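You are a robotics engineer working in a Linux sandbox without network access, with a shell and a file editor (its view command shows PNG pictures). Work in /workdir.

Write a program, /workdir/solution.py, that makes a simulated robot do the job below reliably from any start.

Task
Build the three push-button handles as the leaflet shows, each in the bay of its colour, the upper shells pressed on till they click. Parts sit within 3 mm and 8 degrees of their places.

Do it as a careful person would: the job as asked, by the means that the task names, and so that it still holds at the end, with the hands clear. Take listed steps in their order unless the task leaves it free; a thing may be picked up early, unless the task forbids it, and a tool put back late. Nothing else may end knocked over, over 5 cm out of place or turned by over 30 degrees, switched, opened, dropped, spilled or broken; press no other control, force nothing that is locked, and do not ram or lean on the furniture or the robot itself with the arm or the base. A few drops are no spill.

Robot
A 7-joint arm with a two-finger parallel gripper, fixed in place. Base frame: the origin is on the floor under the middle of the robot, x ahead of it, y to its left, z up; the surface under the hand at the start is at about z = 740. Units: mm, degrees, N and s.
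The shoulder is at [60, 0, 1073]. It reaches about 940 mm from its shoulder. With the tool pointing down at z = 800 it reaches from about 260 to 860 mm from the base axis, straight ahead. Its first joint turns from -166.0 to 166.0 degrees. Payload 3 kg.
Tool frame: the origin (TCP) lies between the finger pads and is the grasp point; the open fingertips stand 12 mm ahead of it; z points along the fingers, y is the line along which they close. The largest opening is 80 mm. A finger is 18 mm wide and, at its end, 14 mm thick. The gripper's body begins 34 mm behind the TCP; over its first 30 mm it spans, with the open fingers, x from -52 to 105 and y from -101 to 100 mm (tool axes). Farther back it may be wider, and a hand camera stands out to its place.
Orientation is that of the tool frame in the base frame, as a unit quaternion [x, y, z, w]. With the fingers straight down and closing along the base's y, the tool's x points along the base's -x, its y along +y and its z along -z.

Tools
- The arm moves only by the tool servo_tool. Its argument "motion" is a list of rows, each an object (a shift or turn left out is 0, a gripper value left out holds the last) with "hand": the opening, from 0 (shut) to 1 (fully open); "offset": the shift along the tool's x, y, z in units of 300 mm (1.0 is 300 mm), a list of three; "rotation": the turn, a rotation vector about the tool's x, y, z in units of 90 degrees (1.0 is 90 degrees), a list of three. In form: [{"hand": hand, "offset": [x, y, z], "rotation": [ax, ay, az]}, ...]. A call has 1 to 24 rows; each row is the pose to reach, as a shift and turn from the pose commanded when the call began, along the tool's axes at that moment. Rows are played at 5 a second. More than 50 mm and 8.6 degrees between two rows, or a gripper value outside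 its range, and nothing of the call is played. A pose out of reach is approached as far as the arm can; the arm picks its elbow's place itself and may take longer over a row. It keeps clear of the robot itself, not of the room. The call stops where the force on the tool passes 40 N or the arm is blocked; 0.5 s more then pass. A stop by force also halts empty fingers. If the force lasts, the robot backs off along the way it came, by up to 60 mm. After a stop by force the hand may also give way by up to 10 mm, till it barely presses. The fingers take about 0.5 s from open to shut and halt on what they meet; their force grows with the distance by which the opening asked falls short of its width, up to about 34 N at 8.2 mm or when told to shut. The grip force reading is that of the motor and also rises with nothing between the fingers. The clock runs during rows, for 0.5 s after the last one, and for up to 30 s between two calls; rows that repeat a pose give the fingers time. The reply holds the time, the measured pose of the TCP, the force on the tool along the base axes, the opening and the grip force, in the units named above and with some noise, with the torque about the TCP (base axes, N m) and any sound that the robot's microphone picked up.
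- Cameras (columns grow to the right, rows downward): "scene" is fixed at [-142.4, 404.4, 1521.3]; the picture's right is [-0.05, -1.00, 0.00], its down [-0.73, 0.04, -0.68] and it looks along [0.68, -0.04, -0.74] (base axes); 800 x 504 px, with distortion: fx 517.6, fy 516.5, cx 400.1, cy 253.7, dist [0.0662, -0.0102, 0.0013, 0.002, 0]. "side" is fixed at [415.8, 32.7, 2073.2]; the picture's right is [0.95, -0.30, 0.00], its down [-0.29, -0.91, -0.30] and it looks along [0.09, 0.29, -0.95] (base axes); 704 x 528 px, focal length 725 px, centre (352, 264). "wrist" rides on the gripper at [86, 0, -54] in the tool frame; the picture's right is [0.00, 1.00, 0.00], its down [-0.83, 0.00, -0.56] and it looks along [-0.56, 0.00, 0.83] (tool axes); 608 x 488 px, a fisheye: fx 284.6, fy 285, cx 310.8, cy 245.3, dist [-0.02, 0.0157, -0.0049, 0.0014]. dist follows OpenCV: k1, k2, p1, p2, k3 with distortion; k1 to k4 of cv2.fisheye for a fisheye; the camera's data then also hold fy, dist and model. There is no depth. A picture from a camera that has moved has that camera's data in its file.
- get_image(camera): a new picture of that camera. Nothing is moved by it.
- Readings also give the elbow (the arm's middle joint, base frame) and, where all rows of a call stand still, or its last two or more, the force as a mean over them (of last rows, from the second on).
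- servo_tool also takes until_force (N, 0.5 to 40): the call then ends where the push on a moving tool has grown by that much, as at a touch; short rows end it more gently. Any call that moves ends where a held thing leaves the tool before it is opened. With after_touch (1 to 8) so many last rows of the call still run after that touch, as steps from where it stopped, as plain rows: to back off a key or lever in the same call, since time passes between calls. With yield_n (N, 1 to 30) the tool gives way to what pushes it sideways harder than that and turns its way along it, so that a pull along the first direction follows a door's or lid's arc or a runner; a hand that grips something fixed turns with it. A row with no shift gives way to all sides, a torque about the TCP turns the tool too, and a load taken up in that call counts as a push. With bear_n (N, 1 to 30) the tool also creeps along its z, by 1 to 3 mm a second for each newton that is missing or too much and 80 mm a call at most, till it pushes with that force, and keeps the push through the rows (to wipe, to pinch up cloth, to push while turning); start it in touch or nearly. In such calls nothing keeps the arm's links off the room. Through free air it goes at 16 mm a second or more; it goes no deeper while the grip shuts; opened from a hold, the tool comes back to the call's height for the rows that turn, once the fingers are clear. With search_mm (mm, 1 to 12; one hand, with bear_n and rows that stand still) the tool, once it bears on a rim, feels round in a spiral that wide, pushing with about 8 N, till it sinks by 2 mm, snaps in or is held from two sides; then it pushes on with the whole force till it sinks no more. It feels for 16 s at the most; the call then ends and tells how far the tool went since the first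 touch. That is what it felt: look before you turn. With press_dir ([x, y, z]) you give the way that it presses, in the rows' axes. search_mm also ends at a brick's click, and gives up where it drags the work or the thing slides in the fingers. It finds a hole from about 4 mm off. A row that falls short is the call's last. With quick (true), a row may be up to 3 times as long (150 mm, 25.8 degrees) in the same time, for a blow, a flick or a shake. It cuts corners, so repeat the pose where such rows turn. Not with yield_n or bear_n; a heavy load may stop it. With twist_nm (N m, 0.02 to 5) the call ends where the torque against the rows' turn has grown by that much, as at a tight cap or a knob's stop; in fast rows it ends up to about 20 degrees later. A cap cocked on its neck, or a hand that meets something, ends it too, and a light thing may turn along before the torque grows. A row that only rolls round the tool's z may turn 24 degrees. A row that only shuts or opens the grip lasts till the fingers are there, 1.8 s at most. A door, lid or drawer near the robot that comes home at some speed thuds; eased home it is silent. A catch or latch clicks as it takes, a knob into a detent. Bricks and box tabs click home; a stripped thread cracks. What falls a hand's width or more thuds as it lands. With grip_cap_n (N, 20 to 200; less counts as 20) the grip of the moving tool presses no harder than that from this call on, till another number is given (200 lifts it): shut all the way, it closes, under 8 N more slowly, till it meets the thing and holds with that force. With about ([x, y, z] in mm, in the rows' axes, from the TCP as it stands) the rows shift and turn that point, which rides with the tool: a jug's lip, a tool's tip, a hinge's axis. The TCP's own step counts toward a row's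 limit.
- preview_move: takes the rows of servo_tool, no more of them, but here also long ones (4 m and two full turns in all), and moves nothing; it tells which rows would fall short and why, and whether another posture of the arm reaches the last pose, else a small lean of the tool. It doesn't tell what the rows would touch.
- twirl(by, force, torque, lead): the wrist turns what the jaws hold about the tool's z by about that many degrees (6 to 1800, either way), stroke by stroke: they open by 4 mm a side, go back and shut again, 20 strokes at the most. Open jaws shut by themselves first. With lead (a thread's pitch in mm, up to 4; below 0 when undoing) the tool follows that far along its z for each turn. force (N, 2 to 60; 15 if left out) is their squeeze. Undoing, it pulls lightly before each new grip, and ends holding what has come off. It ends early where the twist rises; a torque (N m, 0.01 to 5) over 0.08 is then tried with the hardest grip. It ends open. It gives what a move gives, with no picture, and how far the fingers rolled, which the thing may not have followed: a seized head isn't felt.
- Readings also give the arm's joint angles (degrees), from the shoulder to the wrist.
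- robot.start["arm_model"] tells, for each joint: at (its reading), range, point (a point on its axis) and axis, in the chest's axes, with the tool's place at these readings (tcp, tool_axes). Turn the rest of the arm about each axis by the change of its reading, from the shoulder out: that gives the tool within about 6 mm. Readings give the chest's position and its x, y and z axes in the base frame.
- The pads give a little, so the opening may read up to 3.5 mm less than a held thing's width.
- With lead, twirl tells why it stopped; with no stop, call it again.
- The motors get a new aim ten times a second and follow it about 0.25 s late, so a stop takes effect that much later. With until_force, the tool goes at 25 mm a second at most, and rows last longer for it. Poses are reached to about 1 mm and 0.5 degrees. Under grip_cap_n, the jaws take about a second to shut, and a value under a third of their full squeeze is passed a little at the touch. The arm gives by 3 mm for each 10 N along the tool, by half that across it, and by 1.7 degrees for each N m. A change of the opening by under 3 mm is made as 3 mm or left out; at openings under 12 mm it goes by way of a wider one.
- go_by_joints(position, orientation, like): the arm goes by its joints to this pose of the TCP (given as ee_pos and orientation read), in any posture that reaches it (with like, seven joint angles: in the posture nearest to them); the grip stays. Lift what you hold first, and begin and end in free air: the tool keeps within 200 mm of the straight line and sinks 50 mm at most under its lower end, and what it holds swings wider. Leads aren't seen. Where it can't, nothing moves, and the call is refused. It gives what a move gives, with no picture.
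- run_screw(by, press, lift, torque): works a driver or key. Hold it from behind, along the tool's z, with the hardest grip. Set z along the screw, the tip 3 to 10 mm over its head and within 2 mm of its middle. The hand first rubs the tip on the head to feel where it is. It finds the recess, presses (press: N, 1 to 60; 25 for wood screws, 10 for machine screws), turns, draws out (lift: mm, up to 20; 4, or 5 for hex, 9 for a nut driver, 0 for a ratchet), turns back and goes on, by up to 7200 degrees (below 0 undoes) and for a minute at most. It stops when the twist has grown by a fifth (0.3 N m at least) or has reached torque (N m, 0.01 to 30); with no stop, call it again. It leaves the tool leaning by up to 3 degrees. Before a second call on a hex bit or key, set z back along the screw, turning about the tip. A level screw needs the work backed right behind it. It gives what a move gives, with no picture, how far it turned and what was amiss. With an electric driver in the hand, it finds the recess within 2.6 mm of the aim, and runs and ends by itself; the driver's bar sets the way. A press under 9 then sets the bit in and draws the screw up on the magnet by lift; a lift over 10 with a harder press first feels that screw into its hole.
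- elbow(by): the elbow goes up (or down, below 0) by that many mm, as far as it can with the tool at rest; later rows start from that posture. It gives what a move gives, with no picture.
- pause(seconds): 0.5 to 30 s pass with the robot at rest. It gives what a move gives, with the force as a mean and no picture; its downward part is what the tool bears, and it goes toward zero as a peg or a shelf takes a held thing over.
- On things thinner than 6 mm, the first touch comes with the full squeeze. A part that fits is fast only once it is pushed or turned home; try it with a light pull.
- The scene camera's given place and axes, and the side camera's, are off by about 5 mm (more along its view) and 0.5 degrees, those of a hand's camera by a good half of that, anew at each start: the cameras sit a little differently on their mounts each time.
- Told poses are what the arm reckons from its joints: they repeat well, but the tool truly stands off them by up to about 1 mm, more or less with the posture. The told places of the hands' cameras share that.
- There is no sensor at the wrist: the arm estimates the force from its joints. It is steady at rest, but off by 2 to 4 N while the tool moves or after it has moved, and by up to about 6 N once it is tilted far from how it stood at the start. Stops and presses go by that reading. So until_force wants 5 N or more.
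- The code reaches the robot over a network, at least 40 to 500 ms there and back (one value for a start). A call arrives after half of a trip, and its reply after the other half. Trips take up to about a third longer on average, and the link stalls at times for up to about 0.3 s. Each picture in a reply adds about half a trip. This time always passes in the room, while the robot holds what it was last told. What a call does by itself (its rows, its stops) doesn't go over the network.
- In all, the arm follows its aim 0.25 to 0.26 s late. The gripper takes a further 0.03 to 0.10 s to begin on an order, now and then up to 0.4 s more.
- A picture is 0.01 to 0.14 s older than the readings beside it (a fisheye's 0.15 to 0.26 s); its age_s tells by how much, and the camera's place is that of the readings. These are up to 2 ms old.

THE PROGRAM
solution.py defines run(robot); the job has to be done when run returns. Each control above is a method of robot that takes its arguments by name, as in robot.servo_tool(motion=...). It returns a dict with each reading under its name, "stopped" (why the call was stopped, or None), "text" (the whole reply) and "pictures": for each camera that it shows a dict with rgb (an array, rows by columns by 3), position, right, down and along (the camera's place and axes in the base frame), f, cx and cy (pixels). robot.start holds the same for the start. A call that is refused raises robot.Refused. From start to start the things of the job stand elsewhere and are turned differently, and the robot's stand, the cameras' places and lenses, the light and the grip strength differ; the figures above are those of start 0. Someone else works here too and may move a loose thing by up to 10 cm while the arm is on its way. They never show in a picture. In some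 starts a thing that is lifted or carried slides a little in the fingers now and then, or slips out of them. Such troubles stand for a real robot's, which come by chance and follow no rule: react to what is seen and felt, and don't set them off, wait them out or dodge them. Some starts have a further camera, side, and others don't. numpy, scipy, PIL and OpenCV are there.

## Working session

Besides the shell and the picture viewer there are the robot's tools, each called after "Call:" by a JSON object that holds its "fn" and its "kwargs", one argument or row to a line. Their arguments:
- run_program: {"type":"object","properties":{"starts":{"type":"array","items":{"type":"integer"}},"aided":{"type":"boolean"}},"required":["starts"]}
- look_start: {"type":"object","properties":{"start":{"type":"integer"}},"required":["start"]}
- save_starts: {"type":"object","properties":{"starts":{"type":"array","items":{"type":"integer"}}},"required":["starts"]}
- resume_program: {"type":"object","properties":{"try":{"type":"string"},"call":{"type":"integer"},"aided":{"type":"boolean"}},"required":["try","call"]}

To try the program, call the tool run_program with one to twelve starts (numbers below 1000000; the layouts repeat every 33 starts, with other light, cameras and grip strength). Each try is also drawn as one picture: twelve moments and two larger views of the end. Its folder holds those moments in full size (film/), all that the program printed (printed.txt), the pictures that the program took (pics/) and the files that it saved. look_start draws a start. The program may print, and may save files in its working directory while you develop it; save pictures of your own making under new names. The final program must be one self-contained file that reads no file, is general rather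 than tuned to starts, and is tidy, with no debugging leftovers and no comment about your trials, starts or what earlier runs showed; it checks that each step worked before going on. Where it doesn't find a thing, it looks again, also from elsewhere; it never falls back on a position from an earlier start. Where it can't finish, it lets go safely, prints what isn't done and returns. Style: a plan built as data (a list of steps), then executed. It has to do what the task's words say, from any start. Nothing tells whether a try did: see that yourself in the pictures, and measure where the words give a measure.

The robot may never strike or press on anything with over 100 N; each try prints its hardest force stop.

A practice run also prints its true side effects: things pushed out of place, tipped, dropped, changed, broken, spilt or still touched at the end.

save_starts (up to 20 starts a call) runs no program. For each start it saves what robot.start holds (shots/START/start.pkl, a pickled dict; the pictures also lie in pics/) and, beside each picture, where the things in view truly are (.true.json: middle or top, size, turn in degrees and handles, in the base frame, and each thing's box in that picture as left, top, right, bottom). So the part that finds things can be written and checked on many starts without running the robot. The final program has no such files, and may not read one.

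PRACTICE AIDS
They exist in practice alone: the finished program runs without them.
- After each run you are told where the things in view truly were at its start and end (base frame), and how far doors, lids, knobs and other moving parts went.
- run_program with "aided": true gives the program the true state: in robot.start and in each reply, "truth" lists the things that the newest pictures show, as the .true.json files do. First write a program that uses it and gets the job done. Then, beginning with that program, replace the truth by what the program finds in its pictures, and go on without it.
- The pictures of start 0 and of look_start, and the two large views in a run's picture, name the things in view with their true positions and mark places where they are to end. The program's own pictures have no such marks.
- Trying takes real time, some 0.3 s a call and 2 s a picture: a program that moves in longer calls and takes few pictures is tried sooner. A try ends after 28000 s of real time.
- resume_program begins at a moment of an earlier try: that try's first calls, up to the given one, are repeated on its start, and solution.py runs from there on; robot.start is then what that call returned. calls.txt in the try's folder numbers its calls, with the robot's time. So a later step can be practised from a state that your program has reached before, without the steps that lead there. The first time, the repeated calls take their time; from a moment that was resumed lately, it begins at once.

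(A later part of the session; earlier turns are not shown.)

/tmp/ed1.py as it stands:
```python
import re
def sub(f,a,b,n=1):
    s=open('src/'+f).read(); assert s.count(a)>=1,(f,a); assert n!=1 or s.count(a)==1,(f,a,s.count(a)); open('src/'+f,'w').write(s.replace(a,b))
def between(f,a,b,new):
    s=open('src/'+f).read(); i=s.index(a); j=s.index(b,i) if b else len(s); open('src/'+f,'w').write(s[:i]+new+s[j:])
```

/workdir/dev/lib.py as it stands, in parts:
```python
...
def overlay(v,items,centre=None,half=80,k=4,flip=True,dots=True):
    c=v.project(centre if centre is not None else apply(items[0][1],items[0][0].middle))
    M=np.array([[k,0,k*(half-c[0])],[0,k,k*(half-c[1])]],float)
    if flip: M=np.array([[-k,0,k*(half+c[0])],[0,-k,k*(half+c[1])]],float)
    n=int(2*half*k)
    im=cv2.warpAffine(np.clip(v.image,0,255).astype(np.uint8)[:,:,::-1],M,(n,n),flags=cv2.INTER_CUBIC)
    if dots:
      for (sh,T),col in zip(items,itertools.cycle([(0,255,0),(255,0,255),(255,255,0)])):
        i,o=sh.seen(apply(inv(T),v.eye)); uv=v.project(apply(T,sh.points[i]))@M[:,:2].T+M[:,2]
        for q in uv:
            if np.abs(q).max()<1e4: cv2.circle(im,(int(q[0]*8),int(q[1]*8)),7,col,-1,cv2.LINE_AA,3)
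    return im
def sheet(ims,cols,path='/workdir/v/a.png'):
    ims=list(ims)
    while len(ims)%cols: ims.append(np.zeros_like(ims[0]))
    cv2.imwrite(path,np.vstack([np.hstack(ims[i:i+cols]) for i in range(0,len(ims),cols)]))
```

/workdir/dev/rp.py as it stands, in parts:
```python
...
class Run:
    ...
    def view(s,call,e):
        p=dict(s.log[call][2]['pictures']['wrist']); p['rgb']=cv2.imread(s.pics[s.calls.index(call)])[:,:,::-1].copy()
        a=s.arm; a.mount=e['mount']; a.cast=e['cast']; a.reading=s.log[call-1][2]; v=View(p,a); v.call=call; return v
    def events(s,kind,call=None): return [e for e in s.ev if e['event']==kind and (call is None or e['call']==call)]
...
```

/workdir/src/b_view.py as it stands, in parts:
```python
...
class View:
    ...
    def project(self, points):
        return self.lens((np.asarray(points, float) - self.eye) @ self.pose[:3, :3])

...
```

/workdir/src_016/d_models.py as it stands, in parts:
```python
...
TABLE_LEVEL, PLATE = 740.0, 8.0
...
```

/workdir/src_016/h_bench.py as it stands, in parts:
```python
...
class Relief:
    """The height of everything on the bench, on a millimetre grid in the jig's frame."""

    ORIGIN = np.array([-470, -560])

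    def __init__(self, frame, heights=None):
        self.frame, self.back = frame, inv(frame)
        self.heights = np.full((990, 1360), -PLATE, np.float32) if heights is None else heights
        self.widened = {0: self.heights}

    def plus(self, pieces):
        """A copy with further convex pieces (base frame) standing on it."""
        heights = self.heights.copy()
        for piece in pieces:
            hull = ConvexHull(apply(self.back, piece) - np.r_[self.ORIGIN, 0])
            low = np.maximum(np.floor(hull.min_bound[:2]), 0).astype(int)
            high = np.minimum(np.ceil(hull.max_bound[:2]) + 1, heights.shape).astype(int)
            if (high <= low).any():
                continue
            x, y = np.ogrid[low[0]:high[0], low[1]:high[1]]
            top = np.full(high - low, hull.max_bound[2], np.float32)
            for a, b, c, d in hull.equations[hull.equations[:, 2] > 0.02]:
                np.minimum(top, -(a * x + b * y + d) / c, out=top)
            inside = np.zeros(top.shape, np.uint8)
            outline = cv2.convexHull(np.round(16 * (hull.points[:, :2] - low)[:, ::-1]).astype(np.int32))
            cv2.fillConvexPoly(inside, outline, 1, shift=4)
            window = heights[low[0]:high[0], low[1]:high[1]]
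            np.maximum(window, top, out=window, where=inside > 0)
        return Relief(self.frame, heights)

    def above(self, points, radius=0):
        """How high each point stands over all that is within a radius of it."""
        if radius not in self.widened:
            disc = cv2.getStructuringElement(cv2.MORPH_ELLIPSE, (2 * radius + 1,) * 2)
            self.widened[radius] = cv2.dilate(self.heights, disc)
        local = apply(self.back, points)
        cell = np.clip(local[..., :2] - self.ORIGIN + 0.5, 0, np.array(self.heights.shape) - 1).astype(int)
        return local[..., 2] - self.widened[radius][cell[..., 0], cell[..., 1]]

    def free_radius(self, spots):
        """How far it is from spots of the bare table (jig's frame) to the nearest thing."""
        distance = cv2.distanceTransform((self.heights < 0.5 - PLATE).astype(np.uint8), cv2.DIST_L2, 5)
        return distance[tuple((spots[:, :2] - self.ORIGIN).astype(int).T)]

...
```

```bash
cd /workdir && cat > /tmp/e1.py <<'EOF'
exec(open('/tmp/ed1.py').read())
sub('h_bench.py','''    """The height of everything on the bench, on a millimetre grid in the jig's frame."""''','''    """The height of everything on the bench, in sixteenths of a millimetre on a millimetre grid in the jig's frame."""''')
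sub('h_bench.py','np.full((990, 1360), -PLATE, np.float32)','np.full((990, 1360), -16 * PLATE, np.int16)')
sub('h_bench.py','np.maximum(window, top, out=window, where=inside > 0)','np.maximum(window, np.round(16 * top.clip(-PLATE)).astype(np.int16), out=window, where=inside > 0)')
sub('h_bench.py','self.widened[radius][cell[..., 0], cell[..., 1]]','self.widened[radius][cell[..., 0], cell[..., 1]] / 16')
sub('h_bench.py','self.heights < 0.5 - PLATE','self.heights < 8 - 16 * PLATE')
EOF
python3 /tmp/e1.py; cd dev; export OMP_NUM_THREADS=1 OPENBLAS_NUM_THREADS=1; python3 t43.py | tail -12; cd ..; grep -B7 -A1 STUCK runs/016_start9/trace.txt | cut -c1-190;  grep -B5 -A3 "no free way" runs/016_start25/trace.txt | cut -c1-190
```

```text
boards [186, 210]
leaflet [186, 186]
evidence [278, 278]
search [200, 298]
grasp [200, 200]
grasp [200, 200]
grasp [200, 200]
grasp [200, 200]
grasp [200, 200]
grasp [200, 200]
grasp dense [203, 252]
grasp dense [244, 298]
[145] measure lower red off [ 0.23  0.16 -0.91] yaw -0.1 tilt 0.5 agree [0.57] (0.2s)
[145] ===== fit the lower in the yellow bay t=285
[145] choose_grasp lower direct False firm False w 34 open 44 lean 7 roll 7 yaw 140 tip [6.   0.   6.25] (0.3s)
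[152] identify CLEAR yellow lower mid [257.  604.9 751.2] r 2840 e 0.72/0.70 p 0.96 b 0  yaw -39.8 tilt 30.0 views [148, 152] (0.7s)
[152] choose_grasp lower direct False firm False w 34 open 56 lean 6 roll 6 yaw 155 tip [6.   0.   6.25] (0.4s)
[156] identify CLEAR yellow lower mid [257.1 604.9 751.2] r 4362 e 0.73/0.73 p 0.96 b 0  yaw -39.8 tilt 30.3 views [148, 152, 156] (0.8s)
[156] choose_grasp lower direct False firm False w 34 open 56 lean 6 roll 6 yaw 155 tip [6.   0.   6.25] (0.2s)
[162] STUCK the fingers did not close on the part as planned
[163] ===== fit the lower in the yellow bay t=316
--
[324] identify POOR None socket mid [501.4 909.6 757. ] r -26 e 0.28/0.15 p -0.34 b 0  yaw 10.3 tilt 40.4 views [303, 306] (0.9s)
[324] identify POOR None socket mid [926.3 340.1 756.1] r -46 e 0.16/0.14 p -0.28 b 0  yaw 24.3 tilt 47.2 views [312, 315] (0.7s)
[324] identify POOR None button mid [423.8 566.4 748.8] r -23 e 0.10/0.03 p -0.44 b 0  yaw 126.2 tilt 47.0 views [318, 306, 297, 294] (2.3s)
[324] identify POOR None socket mid [460.  888.6 754.1] r -63 e 0.21/0.15 p -0.37 b 0  yaw 49.3 tilt 37.6 views [303, 306] (0.6s)
[331] identify CLEAR None button mid [465.7 262.7 748.8] r 395 e 0.62/0.62 p 0.68 b 0  yaw -141.9 tilt 107.0 views [327, 331] (1.0s)
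[340] identify CLEAR None button mid [773.4 404.5 750. ] r 407 e 0.73/0.83 p 0.49 b 0  yaw 122.9 tilt 0.0 views [335, 340] (1.0s)
[340] search known 15 missing [] (43.3s)
[340] STUCK the part is not to be seen
[341] ===== fit the socket in the teal bay t=618
[162] ===== fit the lower in the red bay t=307
[162] choose_grasp lower direct True firm True w 34 open 44 lean 50 roll -0 yaw -16 tip [ 3.06  0.   13.82] (0.4s)
[173] identify CLEAR red lower mid [852.4 139.2 747.2] r 3822 e 0.75/0.74 p 1.00 b 0  yaw 164.2 tilt 0.0 views [167, 173] (0.6s)
[173] choose_grasp lower direct True firm True w 34 open 44 lean 50 roll -0 yaw -16 tip [ 2.3   0.   13.18] (0.3s)
[178] take gap 33.3 (0.1s)
[178] STUCK no free way for the hand
[184]     servo_tool stop: stopped in row 7: touch [] z 12.3 F [-0.1, 1.3, -1.2] gap 33.3
[185] let_go lower at [-227.8   -62.97   -8.74] yaw 120.0 tilt 0.1 F [0.1, 1.0, -1.1] (0.0s)
[186] ===== fit the lower in the red bay t=358
```

```bash
cd /workdir; sed -n 3,48p runs/016_start9/trace.txt | cut -c1-175; grep -n "slipped" -B9 runs/016_start5/trace.txt runs/016_start25/trace.txt | grep -v identify | cut -c1-190 | sed 's#runs/016_##'
```

```text
[21] ===== find the parts t=33
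[75] identify CLEAR red lower mid [321.9 390.5 747. ] r 2762 e 0.54/0.43 p 0.92 b 0  yaw -42.7 tilt 0.0 views [30, 27, 33, 24] (2.7s)
[75] identify CLEAR red upper mid [284.4 489.  748.8] r 2654 e 0.82/0.77 p 1.01 b 0  yaw -125.6 tilt 0.0 views [48, 51, 27, 24] (0.5s)
[75] identify CLEAR yellow upper mid [466.2 657.7 757.7] r 2496 e 0.72/0.59 p 0.92 b 0  yaw 47.7 tilt 0.0 views [57, 69, 54, 48] (1.3s)
[75] identify CLEAR yellow lower mid [256.7 605.1 750.9] r 2708 e 0.62/0.43 p 0.80 b 0  yaw -39.6 tilt 30.8 views [51, 48, 24, 30] (0.7s)
[75] identify CLEAR teal lower mid [559.  596.  746.7] r 3222 e 0.62/0.66 p 0.80 b 0  yaw 0.9 tilt 0.0 views [69, 75, 57, 60] (1.4s)
[75] identify CLEAR teal upper mid [400.8 591.1 757.7] r 2301 e 0.74/0.57 p 0.83 b 0  yaw -55.7 tilt 0.0 views [57, 48, 51, 45] (0.5s)
[75] identify CLEAR None catch mid [482.5 236.8 750. ] r 485 e 0.57/0.61 p 0.75 b -57  yaw -117.4 tilt 0.0 views [33, 36, 30] (1.1s)
[75] identify CLEAR None catch mid [593.3 520.6 749.9] r 900 e 0.64/0.53 p 0.86 b -87  yaw -146.9 tilt 0.0 views [72, 75, 57, 63] (1.7s)
[75] identify CLEAR None catch mid [441.3 371.5 749.7] r 742 e 0.60/0.60 p 0.75 b 71  yaw 91.6 tilt 0.0 views [45, 42, 30, 48] (1.3s)
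[75] identify CLEAR None button mid [773.8 404.5 748.9] r 157 e 0.50/0.39 p 0.42 b 0  yaw 171.4 tilt 7.7 views [66, 63, 60, 39] (3.0s)
[75] identify POOR None button mid [465.5 261.5 749.1] r 237 e 0.46/0.24 p 0.56 b 0  yaw -128.1 tilt 107.0 views [33, 30, 36, 27] (2.6s)
[75] identify fair None socket mid [660.4 125.9 747.3] r 402 e 0.47/0.43 p 0.72 b 0  yaw -142.2 tilt 16.7 views [39, 36, 33] (2.3s)
[75] identify fair None socket mid [656.8 269.2 755.5] r 366 e 0.46/0.38 p 0.32 b 0  yaw 113.0 tilt 5.9 views [39, 42, 36, 45] (2.8s)
[75] identify CLEAR None button mid [348.4 464.7 749.8] r 252 e 0.58/0.50 p 0.44 b 0  yaw -134.5 tilt 0.0 views [48, 45, 27, 30] (2.4s)
[75] identify POOR None socket mid [632.7 585.4 753.1] r -203 e 0.03/0.02 p -0.20 b 0  yaw -135.0 tilt 45.5 views [72, 63, 57, 60] (2.2s)
[75] identify fair None socket mid [668.8 536.8 747.1] r 227 e 0.43/0.51 p 0.26 b 0  yaw -73.1 tilt 8.4 views [75, 63, 60, 66] (2.8s)
[75] identify POOR None socket mid [622.3 566.1 749.8] r -217 e 0.14/0.04 p -0.07 b 0  yaw -67.3 tilt 29.1 views [72, 63, 57, 60] (2.0s)
[75] identify POOR None button mid [389.4 572.5 760.8] r -33 e 0.07/0.00 p -0.63 b 0  yaw 29.8 tilt 66.1 views [48, 51, 45, 27] (1.9s)
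[75] identify POOR None socket mid [957.3 366.3 753.5] r -28 e 0.31/0.22 p -0.28 b 0  yaw 81.0 tilt 34.5 views [66, 63] (0.9s)
[75] identify POOR None socket mid [936.7 361.8 753.9] r -85 e 0.15/0.16 p -0.28 b 0  yaw 81.4 tilt 45.0 views [66, 63] (0.8s)
[75] identify POOR None button mid [424.4 566.6 758.2] r -26 e 0.12/0.00 p -0.64 b 0  yaw 174.2 tilt 180.0 views [69, 57, 48, 45] (2.6s)
[75] identify POOR None socket mid [502.4 896.5 759.3] r -2 e 0.32/0.32 p -0.29 b 0  yaw 44.5 tilt 35.1 views [54] (0.5s)
[75] identify POOR None socket mid [918.8 342.  755.5] r -126 e 0.13/0.22 p -0.30 b 0  yaw 33.0 tilt 34.8 views [66, 63, 39] (1.3s)
[75] identify POOR None button mid [279.9 453.2 748.6] r -66 e 0.15/0.00 p -0.70 b 0  yaw 121.9 tilt 74.2 views [27, 30, 24, 33] (1.8s)
[81] identify CLEAR None socket mid [659.3 128.2 746.3] r 905 e 0.72/0.69 p 0.89 b 0  yaw -142.2 tilt 5.9 views [78, 81] (0.9s)
[87] identify CLEAR None socket mid [656.4 270.1 755.2] r 756 e 0.60/0.51 p 0.80 b 0  yaw 112.6 tilt 5.9 views [84, 87] (1.0s)
[93] identify CLEAR None button mid [464.8 262.7 748.8] r 224 e 0.48/0.55 p 0.41 b 0  yaw -131.3 tilt 107.0 views [90, 93] (1.0s)
[99] identify POOR None socket mid [679.  540.4 757.1] r -277 e 0.03/0.03 p -0.30 b 0  yaw 22.0 tilt 90.0 views [96, 99] (1.0s)
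[105] identify POOR None catch mid [418.  575.  761.3] r 8 e 0.46/0.00 p -1.01 b 0  yaw 27.4 tilt 28.3 views [102, 105] (1.3s)
[111] identify POOR None button mid [398.8 576.5 757. ] r 0 e 0.00/0.00 p 0.00 b 0  yaw 162.4 tilt 104.7 views [108, 111] (1.0s)
[111] search known 14 missing [(None, 'socket')] (63.5s)
[111] ===== feel the height of the jig t=228
[117]     servo_tool stop: stopped in row 10: touch [] z 11.9 F [-2.2, -1.7, 1.6] gap 0.0
[118] feel_height -0.06 (0.4s)
[118] ===== clear the jig t=244
[118] ===== fit the lower in the red bay t=244
[118] choose_grasp lower direct True firm True w 34 open 44 lean 0 roll 0 yaw 137 tip [0.   0.   4.25] (0.6s)
[125] identify CLEAR red lower mid [322.5 391.  747. ] r 3470 e 0.77/0.69 p 0.98 b 0  yaw -42.7 tilt 0.0 views [121, 125] (0.7s)
[125] choose_grasp lower direct True firm True w 34 open 44 lean 0 roll -0 yaw 137 tip [0.   0.   4.25] (0.6s)
[130] take gap 33.0 (0.1s)
[135] see_hold lower True moved [-0.72  0.4   0.17] rot [-0.17 -0.37  0.08] agree 0.62 gap 33.0 (0.1s)
[135] register [-0.87 -0.05 -0.37] yaw 0.03 (0.1s)
[138] sink lower True off [ 0.6   0.33 -0.21] calls 2 (0.0s)
[139] let_go lower at [-0.72 62.06 -2.03] yaw -0.1 tilt 0.3 F [-2.1, -0.9, -1.1] (0.0s)
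[145] measure lower red off [ 0.23  0.16 -0.91] yaw -0.1 tilt 0.5 agree [0.57] (0.2s)
start5/trace.txt-42-[139] choose_grasp lower direct True firm True w 34 open 44 lean 0 roll -0 yaw -4 tip [0.   0.   6.25] (0.5s)
start5/trace.txt-44-[146] choose_grasp lower direct True firm True w 34 open 44 lean 0 roll -0 yaw -4 tip [0.   0.   5.25] (0.6s)
start5/trace.txt-45-[151] take gap 33.1 (0.1s)
start5/trace.txt-46-[153]     go_by_joints stop: the held thing left the tool [] z 66.0 F [1.1, -1.3, 1.2] gap 0.0
start5/trace.txt-47-[153] let_go lower at [ 11.88 116.83  48.87] yaw 45.5 tilt 0.4 F [1.1, -1.3, 1.2] (0.0s)
start5/trace.txt-49-[167] search known 15 missing [] (1.7s)
start5/trace.txt-50-[167] lose lower at [651.4  91.8 750. ] (2.2s)
start5/trace.txt:51:[167] STUCK the part slipped out of the fingers
--
start5/trace.txt-98-[281] choose_grasp socket direct True firm True w 12 open 22 lean 6 roll 0 yaw 53 tip [1. 0. 3.] (0.3s)
start5/trace.txt-100-[288] choose_grasp socket direct True firm True w 12 open 22 lean 6 roll -0 yaw 53 tip [1. 0. 3.] (0.3s)
start5/trace.txt-101-[293] take gap 10.8 (0.1s)
start5/trace.txt-102-[294]     go_by_joints stop: the held thing left the tool [] z 51.8 F [0.7, 0.1, 0.5] gap 0.5
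start5/trace.txt-103-[294] let_go socket at [ -6.12 -16.61  36.62] yaw -22.0 tilt 0.3 F [0.7, 0.1, 0.5] (0.0s)
start5/trace.txt-105-[308] search known 15 missing [] (2.7s)
start5/trace.txt-106-[308] lose socket at [634.2 -42.  750. ] (3.3s)
start5/trace.txt:107:[308] STUCK the part slipped out of the fingers
--
start25/trace.txt-236-[658] choose_grasp upper direct False firm False w 34 open 80 lean 50 roll -0 yaw -35 tip [-5.39  0.    7.06] (1.4s)
start25/trace.txt-238-[667] choose_grasp upper direct False firm False w 34 open 80 lean 50 roll -0 yaw -35 tip [-5.39  0.    7.06] (1.3s)
start25/trace.txt-239-[670]     servo_tool stop: stopped in row 4: touch [] z 10.5 F [-0.5, 2.3, -1.7] gap 79.6
start25/trace.txt-240-[672]     servo_tool stop: stopped in row 4: the held thing left the tool [] z 42.6 F [0.0, 0.4, -1.1] gap 0.0
start25/trace.txt-241-[672] let_go upper at [-95.11  25.84  24.12] yaw 145.0 tilt 0.2 F [0.0, 0.4, -1.1] (0.0s)
start25/trace.txt-243-[686] search known 15 missing [] (1.2s)
start25/trace.txt-244-[686] lose upper at [540.1 -96.8 750. ] (1.7s)
start25/trace.txt:245:[686] STUCK the part slipped out of the fingers
```

```bash
cd /workdir/dev; export OMP_NUM_THREADS=1 OPENBLAS_NUM_THREADS=1; sed -i 's/np.clip(v.image,0,255).astype(np.uint8)/v.image/' lib.py; cat > t44.py <<'EOF'
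from rp import *
r=Run('016_start9')
for c in range(157,164):
    n,k,o=r.log[c]; print(c,n,[round(x.get('hand',-1)*80) for x in k.get('motion',[])][:4],o.get('ee_pos'),o.get('wrist_force'),o.get('finger_gap'),o.get('stopped'))
e=r.events('identify',99)[0]
ims=[cv2.resize(r.view(c,e).image[:,:,::-1],None,fx=0.8,fy=0.8) for c in (96,99,156)]
for c,im in zip((96,99),ims): cv2.circle(im,tuple((0.8*r.view(c,e).project(np.array([667,536,748.]))).astype(int)),15,(0,255,0))
sheet(ims,3)
for c in (75,96,99,170,324):
    t=r.log[c][2].get('truth') or r.log[c-1][2].get('truth'); print(c,[(q['name'],q.get('middle')) for q in t or [] if 'socket' in q['name']])
EOF
python3 t44.py; sed -n '/\[163\]/,/\[200\]/p' ../runs/016_start9/trace.txt | cut -c1-170 | head -14; grep "socket mid \[6[0-9.]* *[45]" ../runs/016_start9/trace.txt | cut -c1-150
```

```text
157 servo_tool [56] [256.3, 598.3, 787.7] [-1.9, -0.4, -0.4] 56.0 None
158 servo_tool [-80, -80, -80] [257.1, 599.9, 773.2] [-2.2, -1.2, 0.2] 56.0 None
159 servo_tool [-80, -80, -80, -80] [257.7, 600.8, 761.7] [-2.5, -1.8, 0.4] 56.0 None
160 servo_tool [37, 32, 0, 0] [257.5, 602.1, 765.6] [-2.1, -2.3, 7.5] 11.1 None
161 servo_tool [56, 56] [257.6, 602.6, 765.5] [-2.1, -1.5, 0.2] 56.0 None
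162 servo_tool [-80, -80, -80] [256.2, 598.4, 787.7] [-2.0, -0.1, -0.3] 56.0 None
163 servo_tool [-80, -80, -80] [255.8, 598.7, 817.7] [-1.2, -1.1, 0.4] 56.0 None
75 [('metal shaft socket', None), ('metal shaft socket', None), ('metal shaft socket', None)]
96 [('metal shaft socket', None), ('metal shaft socket', None), ('metal shaft socket', None)]
99 [('metal shaft socket', None), ('metal shaft socket', None), ('metal shaft socket', None)]
170 [('metal shaft socket', None), ('metal shaft socket', None), ('metal shaft socket', None)]
324 [('metal shaft socket', None), ('metal shaft socket', None), ('metal shaft socket', None)]
[163] ===== fit the lower in the yellow bay t=316
[163] choose_grasp lower direct False firm False w 34 open 44 lean 10 roll 7 yaw 145 tip [-6.78  0.    7.37] (0.4s)
[170] identify CLEAR yellow lower mid [250.9 601.8 746.9] r 2181 e 0.74/0.68 p 0.61 b 0  yaw -42.4 tilt 0.0 views [166, 170] (0.8s)
[170] choose_grasp lower direct True firm True w 34 open 44 lean 0 roll 0 yaw 138 tip [ 0.    0.   11.25] (0.2s)
[175] take gap 32.8 (0.1s)
[180] see_hold lower True moved [-1.12  0.37  0.17] rot [-0.31 -0.17  0.32] agree 0.67 gap 32.8 (0.1s)
[180] register [-0.21 -0.25 -0.42] yaw -0.04 (0.1s)
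[183]     servo_tool stop: stopped in row 5: touch [] z 22.9 F [-3.2, -2.2, 0.2] gap 32.8
[183] sink lower True off [ 0.55  0.08 -0.49] calls 2 (0.0s)
[184] let_go lower at [-0.38 -0.16 -1.1 ] yaw -0.1 tilt 0.2 F [-2.9, -2.2, -0.5] (0.0s)
[190] measure lower yellow off [ 0.28 -0.06 -0.92] yaw -0.1 tilt 0.5 agree [0.6] (0.2s)
[190] ===== fit the lower in the teal bay t=355
[190] choose_grasp lower direct True firm True w 34 open 44 lean 0 roll 0 yaw -179 tip [0.   0.   4.25] (0.5s)
[197] identify CLEAR teal lower mid [559.  595.7 747. ] r 3301 e 0.75/0.66 p 0.81 b 0  yaw 1.2 tilt 0.0 views [193, 197] (0.8s)
[75] identify fair None socket mid [660.4 125.9 747.3] r 402 e 0.47/0.43 p 0.72 b 0  yaw -142.2 tilt 16.7 views [39, 36, 33] (2.3s)
[75] identify fair None socket mid [656.8 269.2 755.5] r 366 e 0.46/0.38 p 0.32 b 0  yaw 113.0 tilt 5.9 views [39, 42, 36, 45] (2.8s)
[75] identify POOR None socket mid [632.7 585.4 753.1] r -203 e 0.03/0.02 p -0.20 b 0  yaw -135.0 tilt 45.5 views [72, 63, 57, 60] (2.2s)
[75] identify fair None socket mid [668.8 536.8 747.1] r 227 e 0.43/0.51 p 0.26 b 0  yaw -73.1 tilt 8.4 views [75, 63, 60, 66] (2.8s)
[75] identify POOR None socket mid [622.3 566.1 749.8] r -217 e 0.14/0.04 p -0.07 b 0  yaw -67.3 tilt 29.1 views [72, 63, 57, 60] (2.0s)
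[81] identify CLEAR None socket mid [659.3 128.2 746.3] r 905 e 0.72/0.69 p 0.89 b 0  yaw -142.2 tilt 5.9 views [78, 81] (0.9s)
[87] identify CLEAR None socket mid [656.4 270.1 755.2] r 756 e 0.60/0.51 p 0.80 b 0  yaw 112.6 tilt 5.9 views [84, 87] (1.0s)
[99] identify POOR None socket mid [679.  540.4 757.1] r -277 e 0.03/0.03 p -0.30 b 0  yaw 22.0 tilt 90.0 views [96, 99] (1.0s)
[224] identify CLEAR None socket mid [656.  269.9 755.4] r 737 e 0.67/0.53 p 0.83 b 0  yaw 113.0 tilt 5.9 views [220, 224] (0.3s)
[251] identify CLEAR None socket mid [660.5 126.9 746.7] r 668 e 0.71/0.63 p 0.69 b 0  yaw -142.4 tilt 7.1 views [245, 251] (0.3s)
[324] identify CLEAR None socket mid [620.  565.4 746.6] r 468 e 0.48/0.47 p 0.42 b 0  yaw -72.2 tilt 5.9 views [309, 312, 306, 324] (1.6s)
[348] identify CLEAR None socket mid [620.7 565.7 746.6] r 631 e 0.65/0.57 p 0.70 b 0  yaw -72.3 tilt 7.6 views [344, 348] (0.5s)
```

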